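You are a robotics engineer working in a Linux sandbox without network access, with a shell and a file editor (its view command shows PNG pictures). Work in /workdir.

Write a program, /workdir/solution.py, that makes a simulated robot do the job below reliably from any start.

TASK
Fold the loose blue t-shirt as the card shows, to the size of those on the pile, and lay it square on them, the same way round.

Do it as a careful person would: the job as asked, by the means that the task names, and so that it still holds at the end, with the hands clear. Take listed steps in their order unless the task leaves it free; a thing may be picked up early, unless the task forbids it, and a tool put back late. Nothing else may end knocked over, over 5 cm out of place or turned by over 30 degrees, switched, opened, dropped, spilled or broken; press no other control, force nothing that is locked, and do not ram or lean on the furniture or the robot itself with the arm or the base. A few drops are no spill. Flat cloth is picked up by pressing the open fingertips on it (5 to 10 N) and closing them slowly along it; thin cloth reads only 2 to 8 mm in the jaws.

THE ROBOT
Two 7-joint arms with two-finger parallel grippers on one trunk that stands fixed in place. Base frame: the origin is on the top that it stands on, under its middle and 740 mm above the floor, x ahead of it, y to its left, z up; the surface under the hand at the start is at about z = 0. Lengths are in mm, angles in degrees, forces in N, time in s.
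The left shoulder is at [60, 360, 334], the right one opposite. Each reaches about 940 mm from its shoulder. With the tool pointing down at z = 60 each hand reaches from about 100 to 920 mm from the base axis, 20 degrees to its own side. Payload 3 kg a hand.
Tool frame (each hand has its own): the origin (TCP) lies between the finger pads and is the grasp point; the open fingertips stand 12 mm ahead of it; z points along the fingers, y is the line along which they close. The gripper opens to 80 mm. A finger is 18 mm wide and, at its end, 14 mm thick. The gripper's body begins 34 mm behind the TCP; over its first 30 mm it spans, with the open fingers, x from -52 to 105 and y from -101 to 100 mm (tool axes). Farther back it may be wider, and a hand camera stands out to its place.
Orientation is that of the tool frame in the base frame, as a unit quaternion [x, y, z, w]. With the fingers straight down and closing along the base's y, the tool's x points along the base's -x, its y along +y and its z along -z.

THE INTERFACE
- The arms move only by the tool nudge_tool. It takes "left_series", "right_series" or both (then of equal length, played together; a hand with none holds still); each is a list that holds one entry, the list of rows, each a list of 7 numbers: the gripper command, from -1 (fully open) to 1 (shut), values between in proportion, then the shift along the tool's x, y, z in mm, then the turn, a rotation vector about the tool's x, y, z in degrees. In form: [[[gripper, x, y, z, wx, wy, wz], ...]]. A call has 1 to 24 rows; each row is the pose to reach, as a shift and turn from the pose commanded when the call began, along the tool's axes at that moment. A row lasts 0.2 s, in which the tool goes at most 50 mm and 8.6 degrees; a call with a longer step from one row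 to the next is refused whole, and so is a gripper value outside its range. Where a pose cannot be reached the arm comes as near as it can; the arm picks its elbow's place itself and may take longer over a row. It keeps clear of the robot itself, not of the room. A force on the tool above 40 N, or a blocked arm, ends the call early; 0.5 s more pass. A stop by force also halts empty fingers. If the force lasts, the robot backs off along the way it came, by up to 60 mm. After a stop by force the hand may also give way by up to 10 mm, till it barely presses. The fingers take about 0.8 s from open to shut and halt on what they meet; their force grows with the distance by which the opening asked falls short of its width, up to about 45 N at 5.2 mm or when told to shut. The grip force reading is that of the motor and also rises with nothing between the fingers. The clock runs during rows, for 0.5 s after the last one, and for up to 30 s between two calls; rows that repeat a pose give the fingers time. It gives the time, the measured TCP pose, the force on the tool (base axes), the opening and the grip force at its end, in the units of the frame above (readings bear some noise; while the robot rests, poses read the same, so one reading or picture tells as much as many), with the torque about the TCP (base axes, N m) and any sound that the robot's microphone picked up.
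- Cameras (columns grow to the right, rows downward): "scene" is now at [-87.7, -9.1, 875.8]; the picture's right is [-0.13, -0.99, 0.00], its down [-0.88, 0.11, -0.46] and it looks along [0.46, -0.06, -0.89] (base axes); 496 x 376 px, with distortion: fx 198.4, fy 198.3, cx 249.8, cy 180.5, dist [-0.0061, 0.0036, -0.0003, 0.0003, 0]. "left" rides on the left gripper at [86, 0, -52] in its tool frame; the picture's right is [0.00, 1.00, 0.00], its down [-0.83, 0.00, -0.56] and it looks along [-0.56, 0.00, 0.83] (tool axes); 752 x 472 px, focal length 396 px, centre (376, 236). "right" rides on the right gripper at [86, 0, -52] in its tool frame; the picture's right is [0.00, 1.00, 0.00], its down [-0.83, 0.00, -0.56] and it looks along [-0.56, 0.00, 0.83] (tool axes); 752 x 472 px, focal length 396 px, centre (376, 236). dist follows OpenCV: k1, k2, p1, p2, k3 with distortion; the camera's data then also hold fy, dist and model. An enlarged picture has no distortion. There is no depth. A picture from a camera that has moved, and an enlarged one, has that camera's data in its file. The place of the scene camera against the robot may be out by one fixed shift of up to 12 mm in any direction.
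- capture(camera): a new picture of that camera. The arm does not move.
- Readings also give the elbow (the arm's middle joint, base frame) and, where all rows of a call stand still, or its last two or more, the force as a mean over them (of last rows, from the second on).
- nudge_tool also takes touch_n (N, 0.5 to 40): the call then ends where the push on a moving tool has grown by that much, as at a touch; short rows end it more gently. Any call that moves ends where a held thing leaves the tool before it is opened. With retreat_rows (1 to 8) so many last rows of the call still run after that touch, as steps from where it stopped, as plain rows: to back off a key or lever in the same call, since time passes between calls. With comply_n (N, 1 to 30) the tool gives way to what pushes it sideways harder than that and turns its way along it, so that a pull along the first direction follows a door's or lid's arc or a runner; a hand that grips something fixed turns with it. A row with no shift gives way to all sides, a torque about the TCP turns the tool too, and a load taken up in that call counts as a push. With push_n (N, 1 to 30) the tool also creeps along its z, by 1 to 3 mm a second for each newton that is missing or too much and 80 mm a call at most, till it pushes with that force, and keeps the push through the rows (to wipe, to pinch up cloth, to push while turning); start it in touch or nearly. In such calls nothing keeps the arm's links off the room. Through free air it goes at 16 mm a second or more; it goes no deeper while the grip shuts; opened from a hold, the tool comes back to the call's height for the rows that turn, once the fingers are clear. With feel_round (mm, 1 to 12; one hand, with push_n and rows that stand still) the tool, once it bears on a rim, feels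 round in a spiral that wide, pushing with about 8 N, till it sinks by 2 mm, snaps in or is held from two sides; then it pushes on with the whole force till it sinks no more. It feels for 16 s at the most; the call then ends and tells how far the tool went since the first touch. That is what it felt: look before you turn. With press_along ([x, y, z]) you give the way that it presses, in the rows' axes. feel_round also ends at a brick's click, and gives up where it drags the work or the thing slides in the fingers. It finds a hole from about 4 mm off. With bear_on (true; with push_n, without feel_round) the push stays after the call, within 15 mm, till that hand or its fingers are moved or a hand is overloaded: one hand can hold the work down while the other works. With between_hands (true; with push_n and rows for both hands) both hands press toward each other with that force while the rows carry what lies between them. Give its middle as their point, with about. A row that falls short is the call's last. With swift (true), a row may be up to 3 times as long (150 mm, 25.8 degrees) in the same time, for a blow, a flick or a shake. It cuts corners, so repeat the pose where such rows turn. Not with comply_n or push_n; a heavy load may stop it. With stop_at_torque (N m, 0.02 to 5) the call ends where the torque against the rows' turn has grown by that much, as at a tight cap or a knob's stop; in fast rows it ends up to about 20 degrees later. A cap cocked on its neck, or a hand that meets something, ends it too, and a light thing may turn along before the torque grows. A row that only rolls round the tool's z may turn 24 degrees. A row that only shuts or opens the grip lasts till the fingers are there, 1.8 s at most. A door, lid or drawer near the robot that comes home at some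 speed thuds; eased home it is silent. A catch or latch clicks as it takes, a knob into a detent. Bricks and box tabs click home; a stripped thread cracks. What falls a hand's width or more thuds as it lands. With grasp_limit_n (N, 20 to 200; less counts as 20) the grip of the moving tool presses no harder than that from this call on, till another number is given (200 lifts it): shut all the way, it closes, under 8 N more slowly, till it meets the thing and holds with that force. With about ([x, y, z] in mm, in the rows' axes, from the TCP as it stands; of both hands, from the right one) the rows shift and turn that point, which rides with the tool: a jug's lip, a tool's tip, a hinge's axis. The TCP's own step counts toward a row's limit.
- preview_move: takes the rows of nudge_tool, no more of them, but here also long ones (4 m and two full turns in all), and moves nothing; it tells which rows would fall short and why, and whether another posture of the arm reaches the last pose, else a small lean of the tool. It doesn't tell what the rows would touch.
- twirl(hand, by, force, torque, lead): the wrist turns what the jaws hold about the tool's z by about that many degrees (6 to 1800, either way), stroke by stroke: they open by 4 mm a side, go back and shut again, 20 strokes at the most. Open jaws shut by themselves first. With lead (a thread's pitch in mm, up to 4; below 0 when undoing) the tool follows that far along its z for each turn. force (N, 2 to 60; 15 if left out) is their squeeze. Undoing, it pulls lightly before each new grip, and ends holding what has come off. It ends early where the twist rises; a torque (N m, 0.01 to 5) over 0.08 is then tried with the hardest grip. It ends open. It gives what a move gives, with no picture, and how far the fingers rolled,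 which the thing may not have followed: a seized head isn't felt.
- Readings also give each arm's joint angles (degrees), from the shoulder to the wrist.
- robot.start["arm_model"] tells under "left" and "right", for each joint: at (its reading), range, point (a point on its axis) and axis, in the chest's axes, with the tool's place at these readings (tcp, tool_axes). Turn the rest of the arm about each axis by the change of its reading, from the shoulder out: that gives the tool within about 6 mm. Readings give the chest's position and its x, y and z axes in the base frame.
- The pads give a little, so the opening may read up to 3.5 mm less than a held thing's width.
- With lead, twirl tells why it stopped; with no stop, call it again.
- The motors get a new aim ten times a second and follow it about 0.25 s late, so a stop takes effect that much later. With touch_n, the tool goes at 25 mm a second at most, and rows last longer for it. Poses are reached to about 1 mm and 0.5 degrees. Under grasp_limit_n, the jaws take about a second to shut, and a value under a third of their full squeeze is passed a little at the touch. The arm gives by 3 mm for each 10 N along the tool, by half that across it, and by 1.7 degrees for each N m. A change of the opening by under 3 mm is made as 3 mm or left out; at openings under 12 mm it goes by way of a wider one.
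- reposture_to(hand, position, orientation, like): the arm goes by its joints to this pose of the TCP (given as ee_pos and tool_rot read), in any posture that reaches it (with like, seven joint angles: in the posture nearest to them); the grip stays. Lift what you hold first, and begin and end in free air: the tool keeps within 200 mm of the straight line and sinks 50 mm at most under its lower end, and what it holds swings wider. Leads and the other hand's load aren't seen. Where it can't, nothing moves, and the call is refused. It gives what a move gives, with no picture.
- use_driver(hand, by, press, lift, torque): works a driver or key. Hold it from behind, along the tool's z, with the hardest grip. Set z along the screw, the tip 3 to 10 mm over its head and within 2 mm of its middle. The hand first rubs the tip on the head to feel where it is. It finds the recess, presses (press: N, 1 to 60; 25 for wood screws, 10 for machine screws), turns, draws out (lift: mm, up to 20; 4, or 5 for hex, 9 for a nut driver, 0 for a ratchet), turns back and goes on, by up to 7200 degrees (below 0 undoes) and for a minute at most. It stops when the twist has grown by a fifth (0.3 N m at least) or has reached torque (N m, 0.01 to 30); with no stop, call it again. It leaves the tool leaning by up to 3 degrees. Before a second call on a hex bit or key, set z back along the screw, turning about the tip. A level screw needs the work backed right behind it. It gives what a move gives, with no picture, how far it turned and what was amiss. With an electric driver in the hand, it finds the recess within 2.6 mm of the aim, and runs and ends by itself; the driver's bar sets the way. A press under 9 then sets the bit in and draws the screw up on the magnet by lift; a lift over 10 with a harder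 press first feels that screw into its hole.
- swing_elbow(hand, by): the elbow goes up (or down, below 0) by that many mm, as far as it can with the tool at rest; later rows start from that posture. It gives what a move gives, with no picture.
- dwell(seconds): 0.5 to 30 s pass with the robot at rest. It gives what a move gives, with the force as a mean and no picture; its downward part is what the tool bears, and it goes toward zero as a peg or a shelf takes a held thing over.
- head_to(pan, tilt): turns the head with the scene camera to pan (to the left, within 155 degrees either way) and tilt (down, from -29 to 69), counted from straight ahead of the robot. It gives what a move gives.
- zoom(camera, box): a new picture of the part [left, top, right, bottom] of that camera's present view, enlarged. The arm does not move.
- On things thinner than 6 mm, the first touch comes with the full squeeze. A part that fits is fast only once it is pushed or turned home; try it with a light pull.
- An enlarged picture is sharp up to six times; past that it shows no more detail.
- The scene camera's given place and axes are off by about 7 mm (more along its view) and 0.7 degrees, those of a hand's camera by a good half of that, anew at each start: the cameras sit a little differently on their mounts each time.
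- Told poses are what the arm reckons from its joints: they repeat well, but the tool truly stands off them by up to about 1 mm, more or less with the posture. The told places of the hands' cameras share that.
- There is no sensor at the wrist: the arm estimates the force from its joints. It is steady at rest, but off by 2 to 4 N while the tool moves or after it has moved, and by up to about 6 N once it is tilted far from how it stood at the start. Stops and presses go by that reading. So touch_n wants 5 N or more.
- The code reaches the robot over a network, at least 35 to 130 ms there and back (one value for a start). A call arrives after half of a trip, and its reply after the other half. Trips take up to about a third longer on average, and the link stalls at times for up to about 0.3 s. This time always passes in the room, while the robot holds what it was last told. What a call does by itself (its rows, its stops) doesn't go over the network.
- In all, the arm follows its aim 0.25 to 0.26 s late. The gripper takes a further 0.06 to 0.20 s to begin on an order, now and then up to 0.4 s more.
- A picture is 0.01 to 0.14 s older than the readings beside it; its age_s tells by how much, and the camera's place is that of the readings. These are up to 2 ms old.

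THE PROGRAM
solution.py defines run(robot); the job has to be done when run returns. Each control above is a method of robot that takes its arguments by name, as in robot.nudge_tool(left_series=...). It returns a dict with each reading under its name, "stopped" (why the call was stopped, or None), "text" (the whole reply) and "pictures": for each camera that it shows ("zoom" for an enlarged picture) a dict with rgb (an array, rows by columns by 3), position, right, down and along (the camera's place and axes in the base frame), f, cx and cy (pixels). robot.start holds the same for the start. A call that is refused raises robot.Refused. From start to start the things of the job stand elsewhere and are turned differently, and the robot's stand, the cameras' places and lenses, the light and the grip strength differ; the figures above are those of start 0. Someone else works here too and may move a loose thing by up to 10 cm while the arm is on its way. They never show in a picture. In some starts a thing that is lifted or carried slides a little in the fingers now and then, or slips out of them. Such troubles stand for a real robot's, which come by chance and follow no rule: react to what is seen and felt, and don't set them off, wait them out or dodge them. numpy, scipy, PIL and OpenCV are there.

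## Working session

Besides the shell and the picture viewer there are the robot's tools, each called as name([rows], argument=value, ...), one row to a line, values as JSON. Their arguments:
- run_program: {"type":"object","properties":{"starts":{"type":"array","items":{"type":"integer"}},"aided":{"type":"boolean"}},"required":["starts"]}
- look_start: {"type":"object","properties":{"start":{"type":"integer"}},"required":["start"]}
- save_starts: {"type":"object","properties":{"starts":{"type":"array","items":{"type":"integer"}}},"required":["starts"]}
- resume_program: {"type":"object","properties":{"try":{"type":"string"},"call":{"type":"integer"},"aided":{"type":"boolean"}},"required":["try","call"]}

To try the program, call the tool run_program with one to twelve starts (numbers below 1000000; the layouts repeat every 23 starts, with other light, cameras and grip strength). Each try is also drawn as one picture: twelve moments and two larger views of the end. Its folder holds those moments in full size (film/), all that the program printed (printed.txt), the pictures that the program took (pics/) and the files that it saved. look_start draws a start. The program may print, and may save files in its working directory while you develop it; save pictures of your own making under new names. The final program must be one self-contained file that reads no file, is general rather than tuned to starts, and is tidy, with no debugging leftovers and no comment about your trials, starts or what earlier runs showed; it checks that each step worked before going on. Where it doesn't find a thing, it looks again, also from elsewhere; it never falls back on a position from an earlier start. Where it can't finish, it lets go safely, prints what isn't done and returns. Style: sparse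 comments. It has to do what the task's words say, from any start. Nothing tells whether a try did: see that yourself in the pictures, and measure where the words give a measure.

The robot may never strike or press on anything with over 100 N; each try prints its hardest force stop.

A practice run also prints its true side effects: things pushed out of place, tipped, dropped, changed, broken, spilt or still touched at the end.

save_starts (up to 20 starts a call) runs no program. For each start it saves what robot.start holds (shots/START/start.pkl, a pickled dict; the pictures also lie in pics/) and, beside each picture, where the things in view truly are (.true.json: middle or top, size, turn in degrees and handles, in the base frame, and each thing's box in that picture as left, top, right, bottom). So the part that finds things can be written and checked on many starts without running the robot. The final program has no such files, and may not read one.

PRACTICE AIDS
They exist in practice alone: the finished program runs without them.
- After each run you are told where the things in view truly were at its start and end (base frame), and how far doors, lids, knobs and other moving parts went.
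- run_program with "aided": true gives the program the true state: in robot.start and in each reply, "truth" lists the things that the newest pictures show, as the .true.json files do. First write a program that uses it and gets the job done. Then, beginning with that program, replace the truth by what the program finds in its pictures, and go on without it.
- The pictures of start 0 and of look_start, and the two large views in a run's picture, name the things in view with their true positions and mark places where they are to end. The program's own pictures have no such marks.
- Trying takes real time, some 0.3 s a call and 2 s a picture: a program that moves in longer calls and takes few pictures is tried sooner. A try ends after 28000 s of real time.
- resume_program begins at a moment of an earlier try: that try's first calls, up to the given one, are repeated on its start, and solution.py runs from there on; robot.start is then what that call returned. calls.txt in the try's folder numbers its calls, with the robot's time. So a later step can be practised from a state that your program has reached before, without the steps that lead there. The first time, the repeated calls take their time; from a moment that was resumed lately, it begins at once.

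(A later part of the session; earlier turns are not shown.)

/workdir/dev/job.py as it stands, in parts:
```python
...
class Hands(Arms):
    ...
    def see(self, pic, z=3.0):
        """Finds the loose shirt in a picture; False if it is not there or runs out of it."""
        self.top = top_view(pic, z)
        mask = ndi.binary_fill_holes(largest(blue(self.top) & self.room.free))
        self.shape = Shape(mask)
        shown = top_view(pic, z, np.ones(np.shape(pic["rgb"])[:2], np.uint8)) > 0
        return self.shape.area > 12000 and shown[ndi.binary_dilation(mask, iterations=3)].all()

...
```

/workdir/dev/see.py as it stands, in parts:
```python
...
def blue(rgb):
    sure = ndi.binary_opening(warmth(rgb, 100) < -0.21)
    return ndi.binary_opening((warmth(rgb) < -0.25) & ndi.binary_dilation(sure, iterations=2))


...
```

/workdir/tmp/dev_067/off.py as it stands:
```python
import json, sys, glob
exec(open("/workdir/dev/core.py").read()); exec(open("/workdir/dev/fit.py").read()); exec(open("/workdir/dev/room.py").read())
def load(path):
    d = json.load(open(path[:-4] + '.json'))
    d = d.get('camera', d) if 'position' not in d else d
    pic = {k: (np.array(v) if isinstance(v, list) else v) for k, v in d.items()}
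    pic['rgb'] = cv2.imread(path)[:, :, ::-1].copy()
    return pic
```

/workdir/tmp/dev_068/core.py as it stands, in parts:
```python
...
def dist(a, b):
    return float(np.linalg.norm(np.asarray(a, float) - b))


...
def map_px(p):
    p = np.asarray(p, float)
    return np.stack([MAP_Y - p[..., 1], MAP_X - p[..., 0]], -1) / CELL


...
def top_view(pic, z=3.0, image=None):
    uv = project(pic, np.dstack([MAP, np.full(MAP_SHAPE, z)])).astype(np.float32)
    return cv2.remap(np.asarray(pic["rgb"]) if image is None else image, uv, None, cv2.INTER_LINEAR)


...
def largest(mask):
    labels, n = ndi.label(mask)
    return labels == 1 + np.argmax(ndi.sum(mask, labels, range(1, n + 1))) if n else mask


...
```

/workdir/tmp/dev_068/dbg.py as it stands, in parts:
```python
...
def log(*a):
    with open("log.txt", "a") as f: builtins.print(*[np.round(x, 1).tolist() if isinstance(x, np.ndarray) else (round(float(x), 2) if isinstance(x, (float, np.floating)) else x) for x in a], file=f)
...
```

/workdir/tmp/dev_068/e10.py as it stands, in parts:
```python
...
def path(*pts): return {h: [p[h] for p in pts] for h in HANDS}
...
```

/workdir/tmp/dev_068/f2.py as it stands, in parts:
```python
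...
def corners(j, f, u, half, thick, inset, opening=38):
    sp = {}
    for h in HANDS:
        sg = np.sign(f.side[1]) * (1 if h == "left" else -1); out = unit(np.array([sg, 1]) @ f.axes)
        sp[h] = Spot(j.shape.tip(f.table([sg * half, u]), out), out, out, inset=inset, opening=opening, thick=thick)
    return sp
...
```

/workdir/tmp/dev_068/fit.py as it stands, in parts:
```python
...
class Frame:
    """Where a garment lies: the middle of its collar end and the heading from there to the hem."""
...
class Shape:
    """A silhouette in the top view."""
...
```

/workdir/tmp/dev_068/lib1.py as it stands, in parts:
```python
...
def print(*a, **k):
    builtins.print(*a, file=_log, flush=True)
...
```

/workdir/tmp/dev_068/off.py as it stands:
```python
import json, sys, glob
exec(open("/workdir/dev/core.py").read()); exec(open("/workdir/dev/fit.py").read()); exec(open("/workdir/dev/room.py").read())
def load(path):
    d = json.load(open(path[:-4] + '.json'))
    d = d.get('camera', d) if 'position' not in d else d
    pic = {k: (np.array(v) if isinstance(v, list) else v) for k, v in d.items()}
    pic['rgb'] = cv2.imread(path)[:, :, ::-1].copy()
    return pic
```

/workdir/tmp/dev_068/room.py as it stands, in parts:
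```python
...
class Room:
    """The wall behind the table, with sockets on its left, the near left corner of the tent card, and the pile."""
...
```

```bash
cd /workdir; for s in 162 165 173 175 180 183; do f=runs/069_start$s; echo == $f $(head -1 $f/log.txt | cut -c1-12); grep -E "COLLAR|PACK|LANDED|TUG|ROUND|STOP|TROUBLE|SHORT|CRASH|FLAT" $f/log.txt | cut -c1-190; done
```

```text
== runs/069_start162 room 728.0 [
FLAT
COLLAR 9.82 180.69
PACK [218.5, 239.0] 0.88 True
259.1 ROUND FAILED the last fold did not come out neat
407.7 SHORT left [490.9, -9.8, 520.6, -48.5, -29.3, 0.1] aim [634.3, -240.6, 196.8, -185.2, -36.0, 0.0] [37.8, 42.2, 14.9, 24.5, -14.3, 143.0, -6.2]  far as the arm can: row 7 (row 7: the ar
407.7 TROUBLE a move fell short
413.7 SHORT left [490.3, -9.9, 520.5, -48.1, -29.3, -0.3] aim [634.9, -240.1, 196.8, -185.0, -36.0, 0.0] [40.0, 40.3, 6.2, 27.6, -7.9, 141.5, -7.1]  far as the arm can: row 7 (row 7: the arm
413.7 TROUBLE a move fell short
566.0 SHORT left [490.1, -2.5, 528.2, -43.6, -29.0, 0.2] aim [645.2, -233.7, 150.2, -180.0, -36.0, 0.0] [36.0, 40.1, 14.4, 27.0, -10.8, 142.4, -1.1]  far as the arm can: row 6 (row 6: the ar
566.0 TROUBLE a move fell short
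572.0 SHORT left [489.8, -2.3, 527.2, -43.8, -29.1, -0.3] aim [645.2, -233.7, 150.2, -180.0, -36.0, 0.0] [40.3, 37.3, 1.1, 31.5, -2.4, 140.2, -3.8]  far as the arm can: row 6 (row 6: the arm
572.0 TROUBLE a move fell short
FLAT
COLLAR 12.43 190.88
PACK [215.9, 238.7] 0.93 True
957.1 LANDED [0.9, 4.8] -0.77 [223.8, 239.9] 6.17 [-110.0, -116.0] [112.0, 126.0] 6.0 0.93 foot 59.97 jut 7.44 up 17.22 [68.0, -62.0]
988.8 LANDED [4.0, 5.0] 0.0 [224.0, 242.0] 5.0 [-108.0, -116.0] [116.0, 126.0] 9.0 0.93 foot 59.68 jut 10.0 up 9.97 [66.0, -72.0]
== runs/069_start165 room 738.0 [
177.5 SHORT left [492.8, 4.8, 532.7, -43.9, -28.7, 0.0] aim [662.0, -221.0, 243.5, -192.0, -36.0, 0.0] [36.0, 38.1, 11.5, 29.5, -9.1, 141.5, -2.6]  far as the arm can: row 6 (row 6: the arm 
177.5 TROUBLE a move fell short
184.4 SHORT left [488.1, 10.2, 539.6, -40.0, -29.1, -0.3] aim [662.0, -221.0, 243.5, -192.0, -36.0, 0.0] [37.1, 39.6, 6.8, 25.3, -4.2, 144.4, 0.7]  far as the arm can: row 6 (row 6: the arm 
184.4 TROUBLE a move fell short
FLAT
COLLAR 0.05 172.82
PACK [208.0, 236.0] 0.91 True
1014.8 LANDED [-13.5, 15.5] -20.27 [224.0, 261.0] 59.86 [-140.0, -116.0] [98.0, 154.0] 33.0 0.86 foot 90.32 jut 18.19 up 14.61 [50.0, 24.0]
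1014.8 ROUND FAILED the shirt does not lie neatly on the pile
1042.7 SHORT right [299.6, -141.6, 593.1, -0.1, -0.6, -0.2] aim [297.1, -145.7, 600.0, 0.0, 0.0, 0.0] [-37.9, -57.8, 34.7, 110.2, 32.7, 118.5, -0.7] 
1046.5 SHORT right [517.0, 61.5, 30.9, 0.1, -0.6, -0.3] aim [520.0, 60.0, 40.0, -0.0, 0.0, 0.0] [-82.1, -70.3, 116.4, 103.2, 74.3, 61.7, 3.5] 
1047.9 SHORT right [517.9, 61.3, 75.4, -0.0, -0.5, -0.3] aim [520.0, 60.0, 85.0, -0.0, 0.0, 0.0] [-80.0, -66.9, 112.6, 104.8, 71.0, 64.3, 4.3] 
1050.1 SHORT right [474.1, -127.1, 371.5, 0.1, -0.2, 0.1] aim [474.0, -130.0, 380.0, -0.0, 0.0, 0.0] [-55.9, -51.4, 66.1, 124.5, 45.9, 84.9, -6.8] 
FLAT
COLLAR 8.67 183.33
PACK [212.2, 240.7] 0.89 True
1357.6 LANDED [-9.1, 8.7] -4.67 [215.8, 242.1] 18.84 [-122.0, -116.0] [98.0, 132.0] 15.0 0.93 foot 94.17 jut 5.7 up 12.34 [64.0, -46.0]
TUG [78.2, -100.0] [-4.3, -19.9] 6.31
1389.2 LANDED [-6.1, 3.6] 2.53 [212.8, 250.8] 11.3 [-110.0, -124.0] [102.0, 128.0] 6.0 0.91 foot 89.47 jut 6.35 up 13.35 [-92.0, 58.0]
1420.4 LANDED [-5.0, 3.0] 0.0 [214.0, 250.0] 5.0 [-112.0, -122.0] [102.0, 128.0] 6.0 0.92 foot 87.5 jut 8.0 up 9.04 [32.0, -20.0]
== runs/069_start173 room 678.0 [
FLAT
COLLAR -0.23 179.69
PACK [204.0, 238.0] 0.95 True
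273.6 LANDED [-7.5, 9.9] -6.71 [228.1, 249.8] 22.42 [-128.0, -120.0] [100.0, 138.0] 21.0 0.89 foot 86.03 jut 8.34 up 24.45 [66.0, -22.0]
TUG [94.3, -92.0] [-5.6, -23.1] 5.27
302.8 LANDED [-5.2, 3.9] -2.42 [218.4, 249.6] 10.16 [-116.0, -122.0] [102.0, 132.0] 10.0 0.92 foot 92.11 jut 7.6 up 16.49 [66.0, -40.0]
335.6 LANDED [-4.9, 3.9] -2.35 [221.8, 249.5] 9.79 [-118.0, -122.0] [104.0, 132.0] 11.0 0.91 foot 92.03 jut 15.3 up 13.64 [-60.0, -36.0]
335.6 ROUND FAILED a part of the shirt sticks out
FLAT
COLLAR 5.9 183.6
PACK [210.1, 235.3] 0.96 True
688.4 LANDED [-2.9, 7.7] -5.53 [214.7, 237.5] 17.83 [-116.0, -116.0] [104.0, 132.0] 10.0 0.96 foot 77.96 jut 3.96 up 15.5 [-82.0, -106.0]
TUG [101.8, -92.4] [-7.9, -16.9] 3.15
719.7 LANDED [4.0, 4.8] -2.01 [216.5, 245.2] 8.33 [-106.0, -118.0] [110.0, 128.0] 6.0 0.93 foot 82.29 jut 5.39 up 18.06 [-82.0, -106.0]
754.0 LANDED [1.0, 5.0] -0.0 [214.0, 246.0] 5.0 [-106.0, -118.0] [108.0, 128.0] 6.0 0.94 foot 82.29 jut 4.0 up 14.43 [-70.0, -108.0]
788.3 LANDED [2.5, 1.8] -1.64 [214.9, 247.5] 5.82 [-106.0, -122.0] [108.0, 128.0] 6.0 0.94 foot 82.18 jut 5.33 up 24.9 [-72.0, -110.0]
788.3 ROUND FAILED the shirt does not lie smooth
859.3 SHORT right [383.5, 173.9, 230.1, -23.8, -0.1, -0.0] aim [382.8, 173.0, 103.0, -23.8, 0.0, 0.0] [29.8, 22.1, 31.6, 108.1, -14.1, 53.7, 91.7] arm can: row 9 (row 9: the arm would meet t
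859.3 TROUBLE a move fell short
FLAT
COLLAR 7.16 181.39
PACK [206.7, 243.0] 0.91 True
1119.8 LANDED [-4.0, -1.0] -0.0 [204.0, 242.0] 4.0 [-106.0, -122.0] [98.0, 120.0] 9.0 0.96 foot 94.57 jut 4.0 up 14.36 [-82.0, -108.0]
1152.6 LANDED [-3.0, -1.0] 0.0 [206.0, 242.0] 3.0 [-106.0, -122.0] [100.0, 120.0] 7.0 0.95 foot 96.71 jut 12.0 up 26.13 [-86.0, -106.0]
1152.6 ROUND FAILED a part of the shirt sticks out
1227.8 SHORT right [426.3, 182.5, 243.2, -14.8, -0.2, -0.0] aim [427.1, 183.6, 103.0, -15.1, 0.0, 0.0] [60.1, 23.3, -4.7, 100.0, 2.4, 56.9, 69.2] arm can: row 9 (row 9: the arm would meet th
1227.8 TROUBLE a move fell short
FLAT
COLLAR 11.66 184.14
PACK [216.0, 242.0] 0.93 True
1594.9 LANDED [-10.0, 5.0] -0.0 [204.0, 250.0] 10.0 [-112.0, -120.0] [92.0, 130.0] 15.0 0.94 foot 92.39 jut 4.0 up 15.94 [70.0, -76.0]
1628.7 LANDED [-1.4, 4.9] -2.15 [215.8, 249.1] 8.7 [-112.0, -120.0] [104.0, 130.0] 8.0 0.92 foot 92.39 jut 4.64 up 21.28 [-66.0, -110.0]
1661.7 LANDED [-2.1, 4.9] -1.59 [215.9, 249.3] 7.71 [-112.0, -120.0] [104.0, 130.0] 8.0 0.92 foot 92.39 jut 8.23 up 30.13 [-74.0, -110.0]
1661.7 ROUND FAILED the shirt does not lie smooth
1716.2 TROUBLE the cloth is not where it was
1829.3 ROUND FAILED the shirt does not come to lie flat
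== runs/069_start175 room 732.0 [
FLAT
COLLAR 10.97 187.32
PACK [217.8, 243.9] 0.88 True
483.1 ROUND FAILED the last fold did not come out neat
FLAT
COLLAR 8.52 185.51
PACK [221.7, 241.4] 0.89 True
904.6 LANDED [-3.3, -6.8] 1.29 [220.4, 233.8] 9.11 [-114.0, -122.0] [108.0, 112.0] 10.0 0.94 foot 69.41 jut 3.48 up 7.44 [-62.0, -20.0]
== runs/069_start180 room 732.0 [
FLAT
COLLAR 6.71 178.46
PACK [224.0, 240.0] 0.89 True
391.6 LANDED [-6.6, 12.3] -8.53 [220.7, 249.3] 28.37 [-126.0, -120.0] [98.0, 138.0] 19.0 0.9 foot 170.39 jut 8.37 up 13.86 [64.0, -38.0]
TUG [80.9, -91.5] [-10.8, -26.4] 6.87
421.2 LANDED [-6.2, 4.0] -3.92 [223.6, 252.2] 14.4 [-122.0, -124.0] [102.0, 134.0] 15.0 0.9 foot 168.56 jut 7.35 up 13.88 [-98.0, -22.0]
TUG [80.7, -99.6] [-5.3, -13.2] 5.75
449.7 LANDED [-3.0, 2.0] -1.08 [231.8, 254.4] 5.23 [-120.0, -126.0] [112.0, 130.0] 13.0 0.89 foot 156.84 jut 10.62 up 15.67 [-94.0, 50.0]
483.5 LANDED [4.2, 0.7] -2.32 [231.4, 254.3] 8.98 [-114.0, -126.0] [118.0, 130.0] 11.0 0.89 foot 150.49 jut 10.74 up 13.36 [-36.0, -32.0]
517.3 LANDED [3.5, 2.0] -1.61 [231.7, 253.3] 6.83 [-114.0, -126.0] [118.0, 130.0] 11.0 0.89 foot 150.4 jut 9.37 up 10.58 [-60.0, -52.0]
== runs/069_start183 room 726.0 [
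FLAT
COLLAR 8.99 180.07
PACK [213.8, 233.5] 0.91 True
572.1 LANDED [0.8, 5.0] -5.19 [205.3, 243.4] 14.51 [-108.0, -124.0] [100.0, 128.0] 7.0 0.94 foot 149.65 jut 6.77 up 11.41 [64.0, -80.0]
TUG [88.2, -98.0] [-8.6, -11.9] 2.82
602.0 LANDED [1.0, 2.1] -2.86 [206.7, 242.6] 7.24 [-106.0, -122.0] [102.0, 124.0] 5.0 0.94 foot 153.52 jut 4.69 up 12.67 [-48.0, -76.0]
634.9 LANDED [1.1, 2.6] -3.18 [207.0, 242.2] 8.29 [-106.0, -122.0] [102.0, 124.0] 5.0 0.94 foot 152.54 jut 3.88 up 11.3 [-4.0, -48.0]
660.9 LANDED [-1.0, 0.7] -1.61 [206.5, 242.3] 4.3 [-106.0, -122.0] [100.0, 124.0] 7.0 0.94 foot 154.02 jut 5.6 up 7.1 [-16.0, -46.0]
```

```bash
cd /workdir; for s in 165 175 180 183; do f=runs/069_start$s; echo == $f; grep -E "STATE|flat|ROUND|TROUBLE|OPEN_OUT|SLEEVES|HEM" $f/log.txt | cut -c1-130 | awk '{printf "%s\n",$0}' | head -48; done
```

```text
== runs/069_start165
6.9 STATE 0 area 0.2 up None body None frame None sleeves False
OPEN_OUT [216.0, -10.0] [-0.2, 1.0]
55.2 STATE 1 area 0.59 up False body None frame 328 sleeves True
SLEEVES [[654.9, 274.3], [406.7, -180.0]]
83.0 STATE 2 area 0.45 up None body None frame None sleeves False
OPEN_OUT [252.0, -110.0] [-1.0, -0.1]
128.0 STATE 3 area 0.35 up None body None frame None sleeves False
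OPEN_OUT [404.0, 228.0] [-0.5, 0.8]
174.3 STATE 4 area 0.61 up True body None frame 31 sleeves True
OPEN_OUT [670.7, -234.4] [0.5, -0.8]
177.5 TROUBLE a move fell short
181.7 STATE 5 area 0.61 up True body None frame 31 sleeves True
OPEN_OUT [670.7, -234.4] [0.5, -0.8]
184.4 TROUBLE a move fell short
187.2 STATE 6 area 0.61 up True body None frame 31 sleeves True
OPEN_OUT [438.0, -138.0] [-0.8, -0.6]
233.1 STATE 7 area 0.5 up None body None frame None sleeves False
OPEN_OUT [680.0, 218.0] [0.9, 0.4]
280.0 STATE 8 area 0.38 up None body None frame None sleeves False
OPEN_OUT [442.0, -156.0] [-0.9, -0.5]
326.1 STATE 9 area 0.57 up None body None frame None sleeves False
OPEN_OUT [478.0, -206.0] [-0.6, -0.8]
371.8 STATE 10 area 0.65 up None body None frame None sleeves False
OPEN_OUT [660.0, 276.0] [0.4, 0.9]
417.6 STATE 11 area 0.52 up None body None frame None sleeves False
OPEN_OUT [422.0, 202.0] [-1.0, 0.2]
464.6 STATE 12 area 0.49 up None body None frame None sleeves False
OPEN_OUT [396.0, -2.0] [-1.0, 0.3]
514.5 STATE 13 area 0.48 up None body None frame None sleeves False
OPEN_OUT [516.0, -208.0] [-0.8, -0.6]
565.5 STATE 14 area 0.33 up None body None frame None sleeves False
OPEN_OUT [668.0, 228.0] [0.9, 0.3]
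624.3 STATE 15 area 0.45 up None body None frame None sleeves False
OPEN_OUT [366.0, -36.0] [-1.0, 0.0]
672.8 STATE 16 area 0.39 up None body None frame None sleeves False
OPEN_OUT [524.0, -202.0] [-0.8, -0.6]
718.9 STATE 17 area 0.46 up None body None frame None sleeves False
OPEN_OUT [510.0, 214.0] [-0.9, 0.4]
769.0 STATE 18 area 0.63 up True body None frame 310 sleeves True
OPEN_OUT [295.0, -66.7] [-0.7, -0.7]
813.4 STATE 19 area 0.74 up False body None frame 318 sleeves True
SLEEVES [[676.8, 280.9], [311.3, -96.8]]
839.3 STATE 20 area 0.83 up False body 4 frame 4 sleeves True
  flat 70.28 1.58 -12.43 32.45 -1.12
HEM [[605.4, 227.9], [629.2, -112.5]]
868.9 STATE 21 area 0.97 up False body 1 frame 1 sleeves True
  flat 8.83 1.52 5.52 -12.95 -0.42
1014.8 ROUND FAILED the shirt does not lie neatly on the pile
== runs/069_start175
5.9 STATE 0 area 0.2 up None body None frame None sleeves False
OPEN_OUT [214.0, 88.0] [0.1, 1.0]
53.6 STATE 1 area 0.58 up None body None frame None sleeves False
OPEN_OUT [380.0, 78.0] [-1.0, 0.2]
112.5 STATE 2 area 0.4 up None body None frame None sleeves False
OPEN_OUT [432.0, 162.0] [-1.0, -0.0]
160.3 STATE 3 area 0.62 up False body None frame 42 sleeves True
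SLEEVES [[337.7, 255.2], [656.2, -137.5]]
188.9 STATE 4 area 0.73 up True body -1 frame -1 sleeves True
OPEN_OUT [265.4, -134.8] [-0.0, -1.0]
233.5 STATE 5 area 0.72 up False body 180 frame 180 sleeves True
OPEN_OUT [619.0, -144.7] [0.0, -1.0]
277.7 STATE 6 area 0.73 up True body None frame 318 sleeves True
OPEN_OUT [290.0, 18.0] [-0.8, -0.6]
322.5 STATE 7 area 0.71 up False body None frame 315 sleeves True
SLEEVES [[658.4, 373.1], [288.3, -5.7]]
353.6 STATE 8 area 0.8 up False body 4 frame 4 sleeves True
  flat 58.55 2.09 -8.71 51.32 -0.91
HEM [[597.4, 311.9], [619.6, -31.8]]
384.9 STATE 9 area 0.97 up False body 4 frame 4 sleeves True
  flat 8.3 1.39 5.31 -9.16 0.98
483.1 ROUND FAILED the last fold did not come out neat
485.9 STATE 0 area 0.27 up None body None frame None sleeves False
OPEN_OUT [650.0, 132.0] [0.5, 0.8]
532.3 STATE 1 area 0.33 up None body None frame None sleeves False
OPEN_OUT [456.0, -28.0] [-1.0, -0.2]
577.8 STATE 2 area 0.35 up None body None frame None sleeves False
OPEN_OUT [528.0, 234.0] [-0.5, 0.9]
623.2 STATE 3 area 0.4 up None body None frame None sleeves False
OPEN_OUT [418.0, 66.0] [-1.0, -0.1]
666.5 STATE 4 area 0.75 up True body None frame 42 sleeves True
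OPEN_OUT [657.7, -139.9] [0.7, -0.7]
710.0 STATE 5 area 0.84 up False body None frame 319 sleeves True
SLEEVES [[642.7, 396.9], [283.7, -3.2]]
738.7 STATE 6 area 0.8 up False body 3 frame 3 sleeves True
  flat 57.64 3.17 68.25 47.31 0.38
HEM [[610.8, 302.3], [625.3, -39.9]]
769.8 STATE 7 area 0.97 up False body 5 frame 5 sleeves True
  flat 9.12 1.34 7.22 -12.31 0.92
== runs/069_start180
6.8 STATE 0 area 0.21 up None body None frame None sleeves False
OPEN_OUT [222.0, 30.0] [0.4, 0.9]
64.0 STATE 1 area 0.48 up None body None frame None sleeves False
OPEN_OUT [390.0, 24.0] [-1.0, 0.2]
118.0 STATE 2 area 0.58 up False body None frame 53 sleeves True
SLEEVES [[329.1, 120.5], [660.3, -198.9]]
146.4 STATE 3 area 0.8 up False body None frame 3 sleeves True
OPEN_OUT [272.5, 252.4] [0.0, 1.0]
192.0 STATE 4 area 0.66 up False body None frame 324 sleeves True
SLEEVES [[657.8, 311.4], [350.5, -119.6]]
220.3 STATE 5 area 0.82 up False body 1 frame 1 sleeves True
  flat 63.26 5.93 70.47 37.2 0.03
HEM [[618.0, 217.3], [627.3, -112.3]]
250.3 STATE 6 area 0.96 up False body 2 frame 2 sleeves True
  flat 10.93 1.65 9.14 -7.48 -0.42
== runs/069_start183
10.4 STATE 0 area 0.21 up None body None frame None sleeves False
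OPEN_OUT [212.0, 20.0] [0.4, 0.9]
61.7 STATE 1 area 0.59 up False body None frame 326 sleeves True
SLEEVES [[647.4, 259.9], [382.6, -185.9]]
89.0 STATE 2 area 0.43 up None body None frame None sleeves False
OPEN_OUT [236.0, -122.0] [-1.0, -0.1]
140.2 STATE 3 area 0.36 up None body None frame None sleeves False
OPEN_OUT [388.0, 214.0] [-0.6, 0.8]
187.8 STATE 4 area 0.59 up True body None frame 41 sleeves True
OPEN_OUT [670.9, -216.2] [0.6, -0.8]
235.2 STATE 5 area 0.85 up True body 182 frame 182 sleeves True
SLEEVES [[619.9, 246.7], [619.3, -252.5]]
263.8 STATE 6 area 0.63 up None body None frame None sleeves False
OPEN_OUT [254.0, -266.0] [-0.8, -0.6]
310.1 STATE 7 area 0.7 up True body None frame 316 sleeves True
OPEN_OUT [274.3, -85.7] [-0.7, -0.7]
358.1 STATE 8 area 0.73 up False body None frame 316 sleeves True
SLEEVES [[650.8, 274.9], [288.6, -112.2]]
386.7 STATE 9 area 0.86 up False body 0 frame 0 sleeves True
  flat 62.12 2.62 38.45 35.71 0.68
HEM [[616.0, 181.3], [611.5, -161.4]]
418.7 STATE 10 area 0.98 up False body 0 frame 0 sleeves True
  flat 7.67 1.73 2.09 -11.23 0.36
```

```bash
cd /workdir; for r in 063 067 068 069; do echo == $r; for f in runs/${r}_start*; do echo -n "${f#*start}: flat@"; grep -B400 -m1 FLAT $f/log.txt | grep STATE | tail -1 | awk '{printf "%s n=%s", $1, $3}'; echo -n " | "; grep PACK $f/log.txt | head -1 | awk '{printf "%s %s %s | ", $2,$3,$4}'; grep LANDED $f/log.txt | head -1 | cut -d' ' -f3-8; done; done
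```

```text
== 063
1012: flat@121.1 n=3 | [212.9, 239.7] 0.95 | [6.0, -11.0] -0.0 [216.0, 254.0] 11.0
1014: flat@168.6 n=4 | [215.6, 243.2] 0.91 | [-7.9, 1.4] -7.65 [228.1, 240.4] 24.21
1015: flat@117.0 n=3 | [211.1, 238.9] 0.94 | [-5.7, -1.4] -1.85 [215.6, 240.6] 9.52
1018: flat@313.2 n=8 | [212.0, 244.0] 0.92 | [-2.0, -4.0] 0.0 [224.0, 248.0] 4.0
1020: flat@397.9 n=9 | [214.6, 238.6] 0.92 | [-4.3, 2.3] -7.13 [230.7, 240.4] 19.45
1021: flat@115.5 n=3 | [210.4, 241.5] 0.93 | [10.0, -9.0] -0.0 [212.0, 250.0] 10.0
1023: flat@113.5 n=3 | [227.9, 351.8] 0.88 | [3.0, -7.0] -0.0 [214.0, 238.0] 7.0
1024: flat@221.4 n=5 | [229.5, 236.4] 0.92 | [-10.2, 10.2] -5.44 [226.3, 244.4] 21.61
1026: flat@111.1 n=3 | [203.1, 244.0] 0.96 | [-1.0, -1.0] -0.0 [214.0, 250.0] 1.0
1027: flat@122.5 n=3 | [211.0, 239.7] 0.93 | [-2.0, -4.0] 0.0 [208.0, 244.0] 4.0
1030: flat@126.6 n=3 | [210.2, 241.3] 0.93 | [3.0, 3.5] -2.86 [220.7, 245.4] 8.94
1033: flat@116.6 n=3 | [206.6, 243.9] 0.93 | [4.1, -9.9] 2.34 [211.3, 247.9] 14.1
== 067
116: flat@154.9 n=4 | [212.8, 243.4] 0.91 | [4.0, -2.2] 3.05 [214.8, 244.0] 10.31
119: flat@121.4 n=3 | [215.3, 233.1] 0.9 | [-12.2, 13.0] -6.61 [221.4, 244.0] 26.23
120: flat@159.0 n=4 | [230.0, 238.0] 0.95 | [-1.8, 2.2] -3.69 [214.5, 240.5] 9.43
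122: flat@114.4 n=3 | [224.0, 240.0] 0.89 | [1.0, -0.7] -1.19 [218.7, 244.3] 3.47
123: flat@113.5 n=3 | [214.8, 239.1] 0.9 | [8.2, -13.9] 5.19 [223.4, 242.1] 23.46
125: flat@117.7 n=3 | [212.0, 244.0] 0.95 | [3.0, -5.0] 0.0 [214.0, 246.0] 5.0
126: flat@112.4 n=3 | [227.0, 236.1] 0.93 | [3.0, 0.3] -0.82 [224.2, 246.7] 4.65
128: flat@108.5 n=3 | [210.0, 242.0] 0.93 | [13.0, -4.0] 0.0 [222.0, 240.0] 13.0
129: flat@118.8 n=3 | [209.6, 239.1] 0.93 | [-1.8, 7.7] -2.56 [215.4, 244.3] 12.27
131: flat@114.1 n=3 | [205.6, 240.2] 0.95 | [4.3, -11.7] 1.43 [210.3, 236.5] 14.24
132: flat@113.8 n=3 | [206.4, 240.8] 0.94 | [-0.3, 2.0] -4.48 [215.8, 238.6] 10.21
136: flat@121.0 n=3 | [210.4, 237.5] 0.94 | [4.0, -6.0] -0.0 [212.0, 240.0] 6.0
== 068
138: flat@118.9 n=3 | [224.1, 240.8] 0.92 | [3.3, 6.9] -3.58 [216.5, 250.9] 13.35
140: flat@161.0 n=4 | [210.6, 238.3] 0.95 | [2.8, -3.8] -0.86 [207.8, 242.8] 5.31
141: flat@116.5 n=3 | [210.0, 238.0] 0.96 | [5.0, 3.6] -0.83 [216.9, 242.0] 6.73
144: flat@115.1 n=3 | [210.0, 240.0] 0.93 | [4.1, -7.4] 4.29 [220.8, 244.2] 15.21
145: flat@117.2 n=3 | [220.0, 242.0] 0.91 | [7.7, -1.4] -3.69 [213.7, 238.6] 15.35
146: flat@114.5 n=3 | [211.6, 242.9] 0.94 | [2.7, -1.1] 1.33 [208.0, 246.6] 6.27
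148: flat@116.2 n=3 | [210.0, 236.0] 0.92 | [4.1, -2.2] -3.73 [210.2, 231.5] 11.91
149: flat@113.8 n=3 | [223.3, 230.0] 0.93 | [-9.9, 6.0] -5.19 [226.5, 238.3] 20.82
151: flat@260.3 n=8 | [207.3, 239.6] 0.94 | [0.0, -6.0] 0.0 [204.0, 240.0] 6.0
156: flat@122.8 n=3 | [204.9, 243.8] 0.94 | [8.0, -4.0] 0.0 [212.0, 244.0] 8.0
159: flat@112.6 n=3 | [211.3, 236.5] 0.92 | [7.0, -2.0] -0.0 [222.0, 240.0] 7.0
160: flat@118.8 n=3 | [224.2, 233.1] 0.92 | [-7.8, 8.2] -4.48 [224.6, 239.1] 17.16
== 069
162: flat@164.7 n=4 | [218.5, 239.0] 0.88 | [0.9, 4.8] -0.77 [223.8, 239.9] 6.17
165: flat@868.9 n=21 | [208.0, 236.0] 0.91 | [-13.5, 15.5] -20.27 [224.0, 261.0] 59.86
166: flat@164.0 n=4 | [219.4, 237.2] 0.89 | [4.0, -9.1] 0.78 [222.9, 236.0] 10.5
170: flat@125.5 n=3 | [212.0, 240.0] 0.92 | [5.0, -1.0] 0.0 [206.0, 254.0] 5.0
173: flat@114.8 n=3 | [204.0, 238.0] 0.95 | [-7.5, 9.9] -6.71 [228.1, 249.8] 22.42
175: flat@384.9 n=9 | [217.8, 243.9] 0.88 | [-3.3, -6.8] 1.29 [220.4, 233.8] 9.11
176: flat@127.8 n=3 | [214.1, 241.2] 0.94 | [-0.8, 0.3] -2.39 [209.7, 244.7] 5.68
177: flat@115.1 n=3 | [216.3, 236.5] 0.9 | [7.0, -3.0] 0.0 [218.0, 238.0] 7.0
178: flat@116.0 n=3 | [218.0, 242.0] 0.91 | [2.7, 12.2] -6.05 [218.1, 243.5] 23.41
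180: flat@250.3 n=6 | [224.0, 240.0] 0.89 | [-6.6, 12.3] -8.53 [220.7, 249.3] 28.37
181: flat@126.9 n=3 | [215.4, 239.6] 0.92 | [1.7, 3.1] -2.42 [218.9, 241.2] 7.47
183: flat@418.7 n=10 | [213.8, 233.5] 0.91 | [0.8, 5.0] -5.19 [205.3, 243.4] 14.51
```

```bash
cd /workdir; cat dev/mont.py; ls runs/069_start165/v*.png | head -12; python - <<'EOF'
import cv2,glob,numpy as np
rows=[]
for s in (165,183,175,180):
    fs=sorted(glob.glob(f'runs/069_start{s}/v*.png'))[:6]
    ims=[]
    for f in fs:
        im=cv2.imread(f)[20:380,40:470]; im=cv2.resize(im,None,fx=.75,fy=.75,interpolation=cv2.INTER_AREA); cv2.putText(im,f"{s} {f.split('/')[-1][:-4]}",(3,14),0,.5,(255,255,255),1); ims.append(im)
    rows.append(np.hstack(ims))
cv2.imwrite('tmp/m.png',np.vstack(rows))
EOF
```

```text
import sys, cv2, numpy as np, os
# usage: mont.py out cols width files...
import os; os.path.exists(sys.argv[1]) and os.remove(sys.argv[1])
out, cols, w = sys.argv[1], int(sys.argv[2]), int(sys.argv[3])
ims=[]
for f in sys.argv[4:]:
    im=cv2.imread(f)
    im=cv2.resize(im,(w,int(im.shape[0]*w/im.shape[1])),interpolation=cv2.INTER_AREA if im.shape[1]>w else cv2.INTER_CUBIC)
    cv2.putText(im,os.path.basename(f)[:-4],(3,14),0,0.45,(0,255,255),1)
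    ims.append(im)
rows=[]
for i in range(0,len(ims),cols):
    r=ims[i:i+cols]; h=max(a.shape[0] for a in r)
    r=[np.pad(a,((0,h-a.shape[0]),(0,0),(0,0))) for a in r]+[np.zeros((h,w,3),np.uint8)]*(cols-len(r))
    rows.append(np.hstack(r))
cv2.imwrite(out,np.vstack(rows))
runs/069_start165/v01_s0.png
runs/069_start165/v02_rope.png
runs/069_start165/v03_s1.png
runs/069_start165/v04_s2.png
runs/069_start165/v05_rope.png
runs/069_start165/v06_s3.png
runs/069_start165/v07_rope.png
runs/069_start165/v08_s4.png
runs/069_start165/v09_s5.png
runs/069_start165/v10_s6.png
runs/069_start165/v11_rope.png
runs/069_start165/v12_s7.png
```

View /workdir/tmp/m.png

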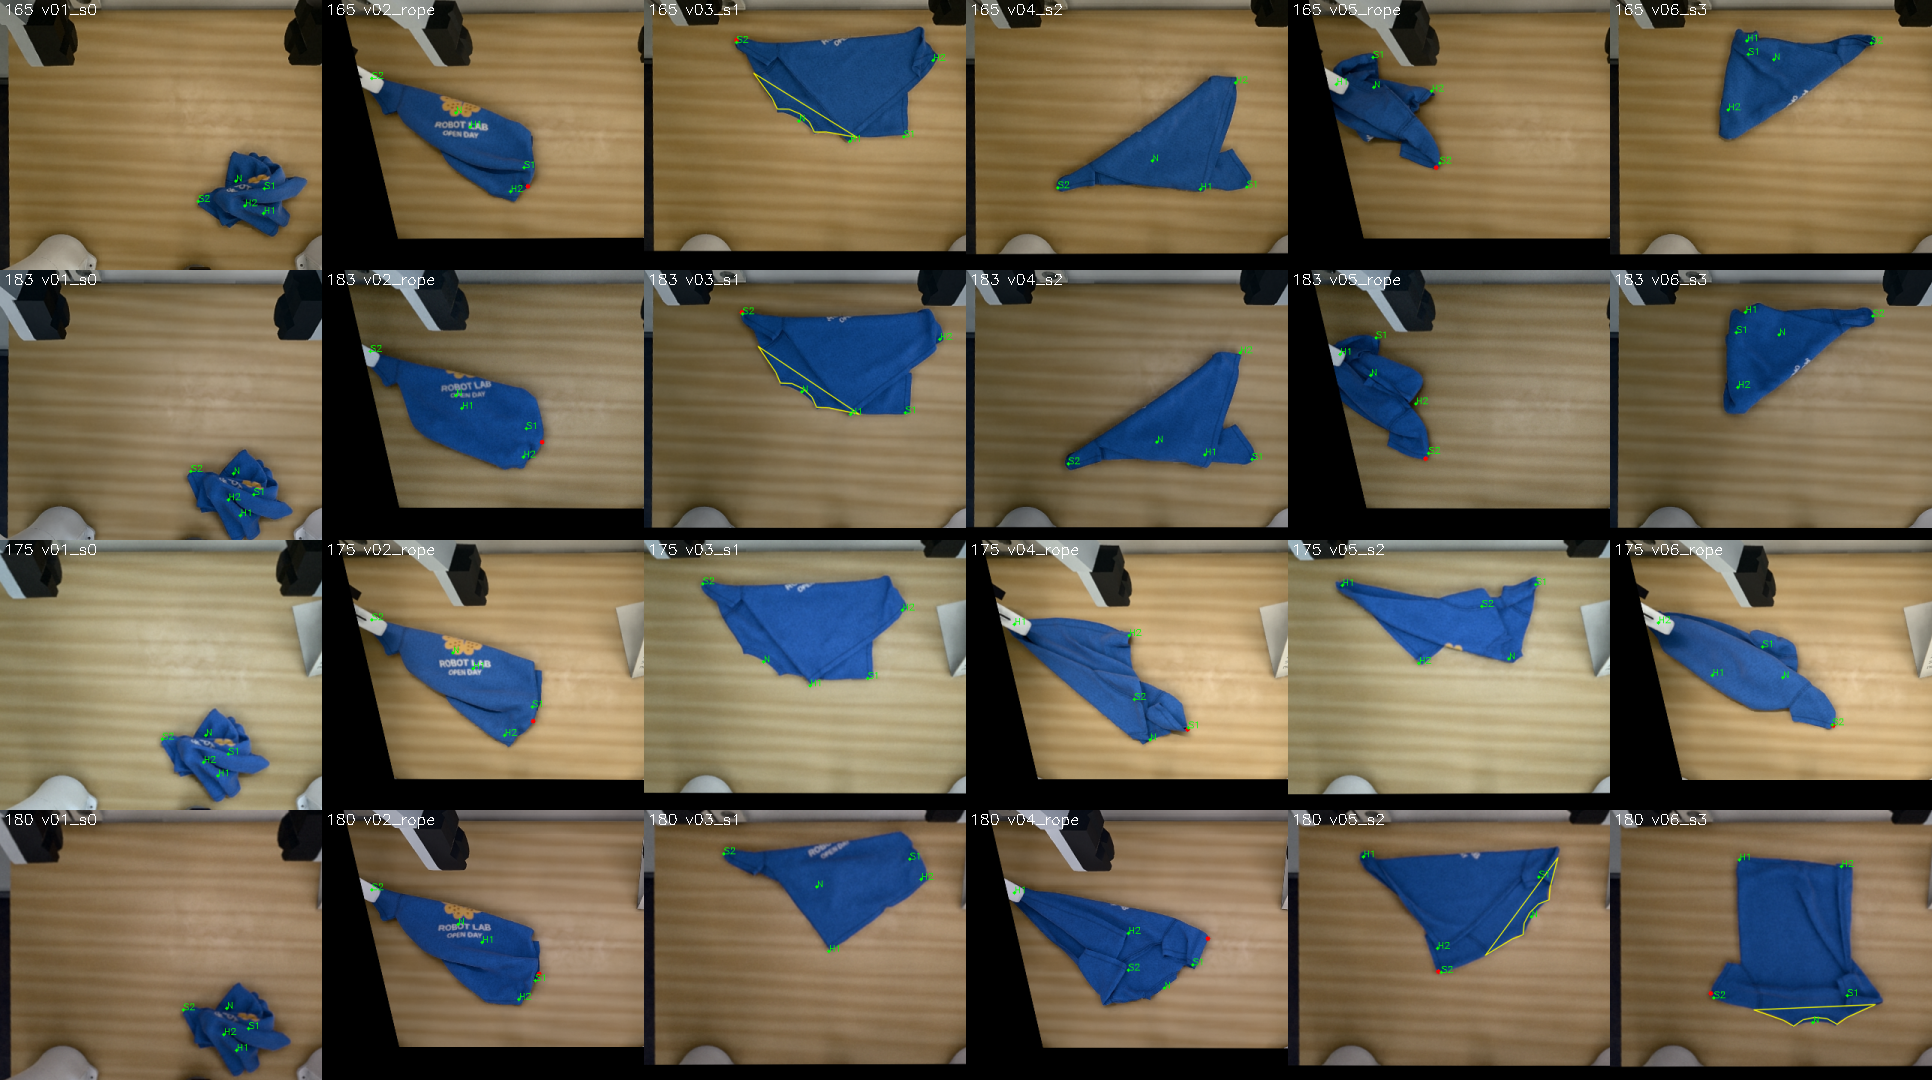

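```bash
cd /workdir; python - <<'EOF'
import cv2,glob,numpy as np,re
ims=[]
for d in sorted(glob.glob('runs/06[789]_start*')):
    fs=sorted(glob.glob(d+'/v*_rope.png'))
    if not fs: continue
    L=open(d+'/log.txt').read().split('FLAT')[0]; n=len(re.findall('STATE',L))-1
    im=cv2.imread(fs[0])[100:330,100:400]; im=cv2.resize(im,None,fx=.7,fy=.7,interpolation=cv2.INTER_AREA); cv2.putText(im,f"{d.split('start')[1]} n={n}",(3,14),0,.5,(255,255,255) if n<4 else (0,0,255),2 if n>=4 else 1); ims.append(im)
while len(ims)%9: ims.append(ims[0]*0)
cv2.imwrite('tmp/m.png',np.vstack([np.hstack(ims[i:i+9]) for i in range(0,len(ims),9)]))
EOF
```

```text
(no output)
```

View /workdir/tmp/m.png

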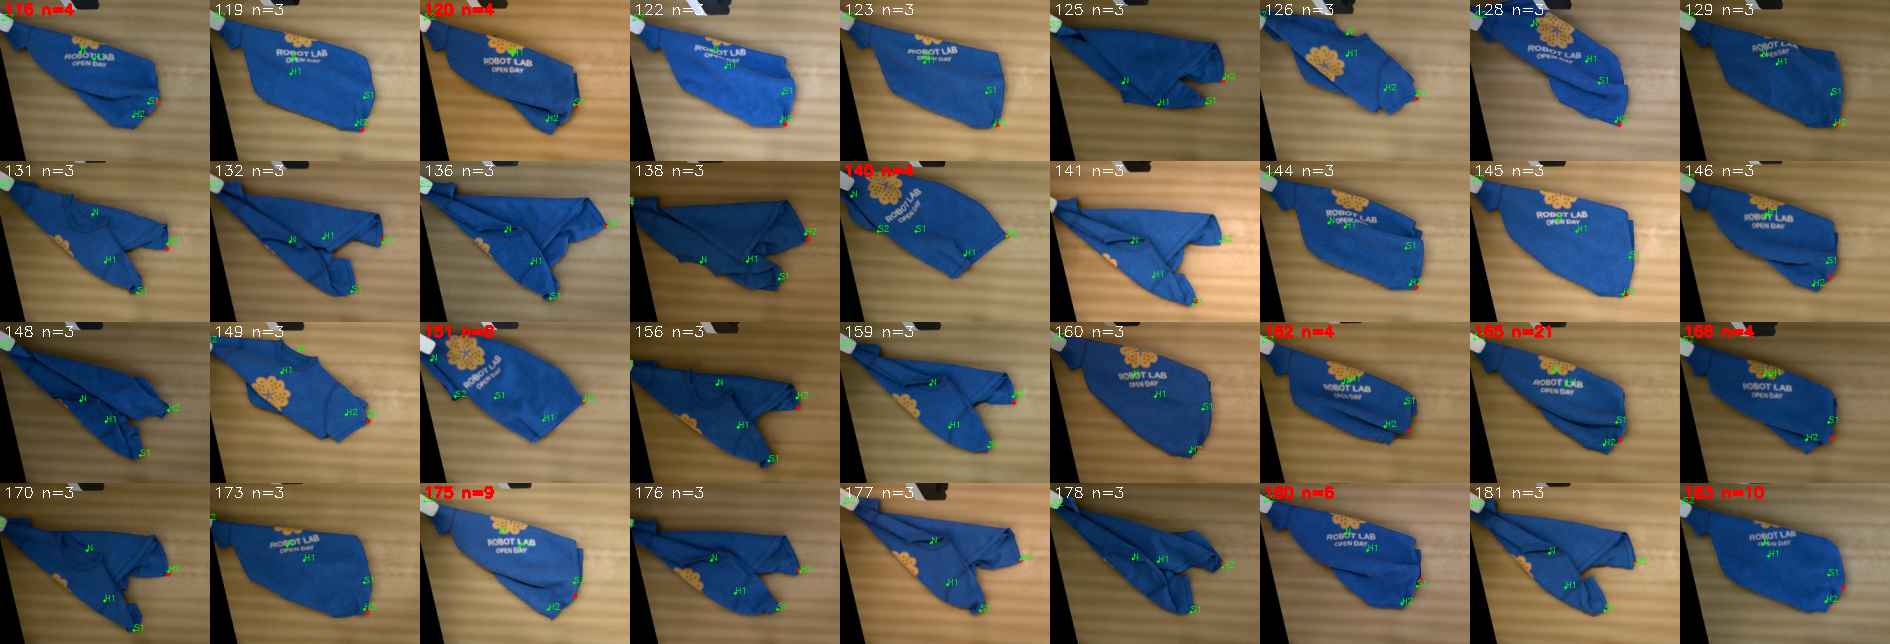

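```bash
cd /workdir; cat > tmp/t81.py <<'EOF'
exec(open('/workdir/dev/off.py').read()); exec(open('/workdir/dev/see.py').read()); import pickle,os,re
D=[]
for f in sorted(glob.glob('runs/0[56]*_start*/k*_rope.pkl')):
    d=pickle.load(open(f,'rb')); tr=[t for t in d['truth'] or [] if t['name']=='blue t-shirt']
    if not tr: continue
    room=Room(d['wall'],Frame(*d['card'])); top=top_view(d['pic']); sh=Shape(ndi.binary_fill_holes(largest(blue(top)&room.free)))
    if sh.area<8000: continue
    foot, head = np.array([270, max(room.right, -110)]), np.array([d['wall'] - 190, 0.0]); head[1] = foot[1] + np.sqrt(570 ** 2 - (head - foot)[0] ** 2)
    D.append(dict(f=f,top=top,shape=sh,head=head,C=np.array(tr[0]['own_corners'])[:,:2],first='k02' in f))
pickle.dump([{k:(v if k!='shape' else v.mask) for k,v in d.items() if k!='top'} for d in D],open('tmp/ropes.pkl','wb'))
print(len(D),sum(d['first'] for d in D))
for d in D: d['cs']=d['shape'].corners()
for w in (0,20,40,60,80,100,140,200):
    e=np.array([np.linalg.norm(d['C']-max(d['cs'],key=lambda c:dist(c[0],d['head'])+w*c[2])[0],axis=1).min() for d in D]); F=np.array([d['first'] for d in D])
    print(w,'first <30: %.2f'%(e[F]<30).mean(),'later <30: %.2f'%(e[~F]<30).mean(), np.percentile(e,[50,75,90]).round())
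EOF
python tmp/t81.py
```

```text
224 95
0 first <30: 0.79 later <30: 0.76 [11. 25. 61.]
20 first <30: 0.80 later <30: 0.76 [11. 24. 61.]
40 first <30: 0.81 later <30: 0.77 [11. 23. 60.]
60 first <30: 0.82 later <30: 0.77 [11. 23. 58.]
80 first <30: 0.82 later <30: 0.77 [11. 22. 60.]
100 first <30: 0.82 later <30: 0.77 [11. 22. 60.]
140 first <30: 0.82 later <30: 0.77 [11. 22. 62.]
200 first <30: 0.81 later <30: 0.77 [11. 22. 62.]
```

```bash
cd /workdir; cat > tmp/t82.py <<'EOF'
exec(open('/workdir/dev/off.py').read()); exec(open('/workdir/dev/see.py').read()); import pickle,os,re
D=pickle.load(open('tmp/ropes.pkl','rb')); ims=[]
for d in D:
    if not d['first']: continue
    sh=Shape(d['shape']); cs=sh.corners(); p=max(cs,key=lambda c:dist(c[0],d['head']))[0]; e=np.linalg.norm(d['C']-p,axis=1).min()
    if e<28: continue
    L=open(os.path.dirname(d['f'])+'/log.txt').read().split('FLAT')[0]; n=len(re.findall('STATE',L))-1
    top=top_view(pickle.load(open(d['f'],'rb'))['pic'])[:,:,::-1].copy(); top=cv2.convertScaleAbs(top,alpha=150/np.median(top[sh.mask][:,0])); K=2
    top=cv2.resize(top,None,fx=K,fy=K,interpolation=cv2.INTER_CUBIC); px=lambda q:tuple(int(v) for v in map_px(q)*K)
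    for c in cs:
        if dist(c[0],p)<150: cv2.circle(top,px(c[0]),3,(0,0,255),-1); cv2.putText(top,f"{dist(c[0],d['head'])-dist(p,d['head']):.0f}/{c[2]:.2f}",px(c[0]),0,.4,(255,255,255),1)
    for q,s in zip(d['C'],('H1','H2','S1','S2')): cv2.circle(top,px(q),2,(0,255,0),-1); cv2.putText(top,s,(px(q)[0]-20,px(q)[1]),0,.4,(0,255,0),1)
    c,r=px(p); im=top[r-140:r+100,c-150:c+90].copy(); cv2.putText(im,f"{d['f'][5:-13].replace('start','')} n={n}",(3,14),0,.5,(0,255,255),1); ims.append(im)
while len(ims)%8: ims.append(ims[0]*0)
cv2.imwrite('tmp/m.png',np.vstack([np.hstack(ims[i:i+8]) for i in range(0,len(ims),8)]))
EOF
python tmp/t82.py
```

```text
(no output)
```

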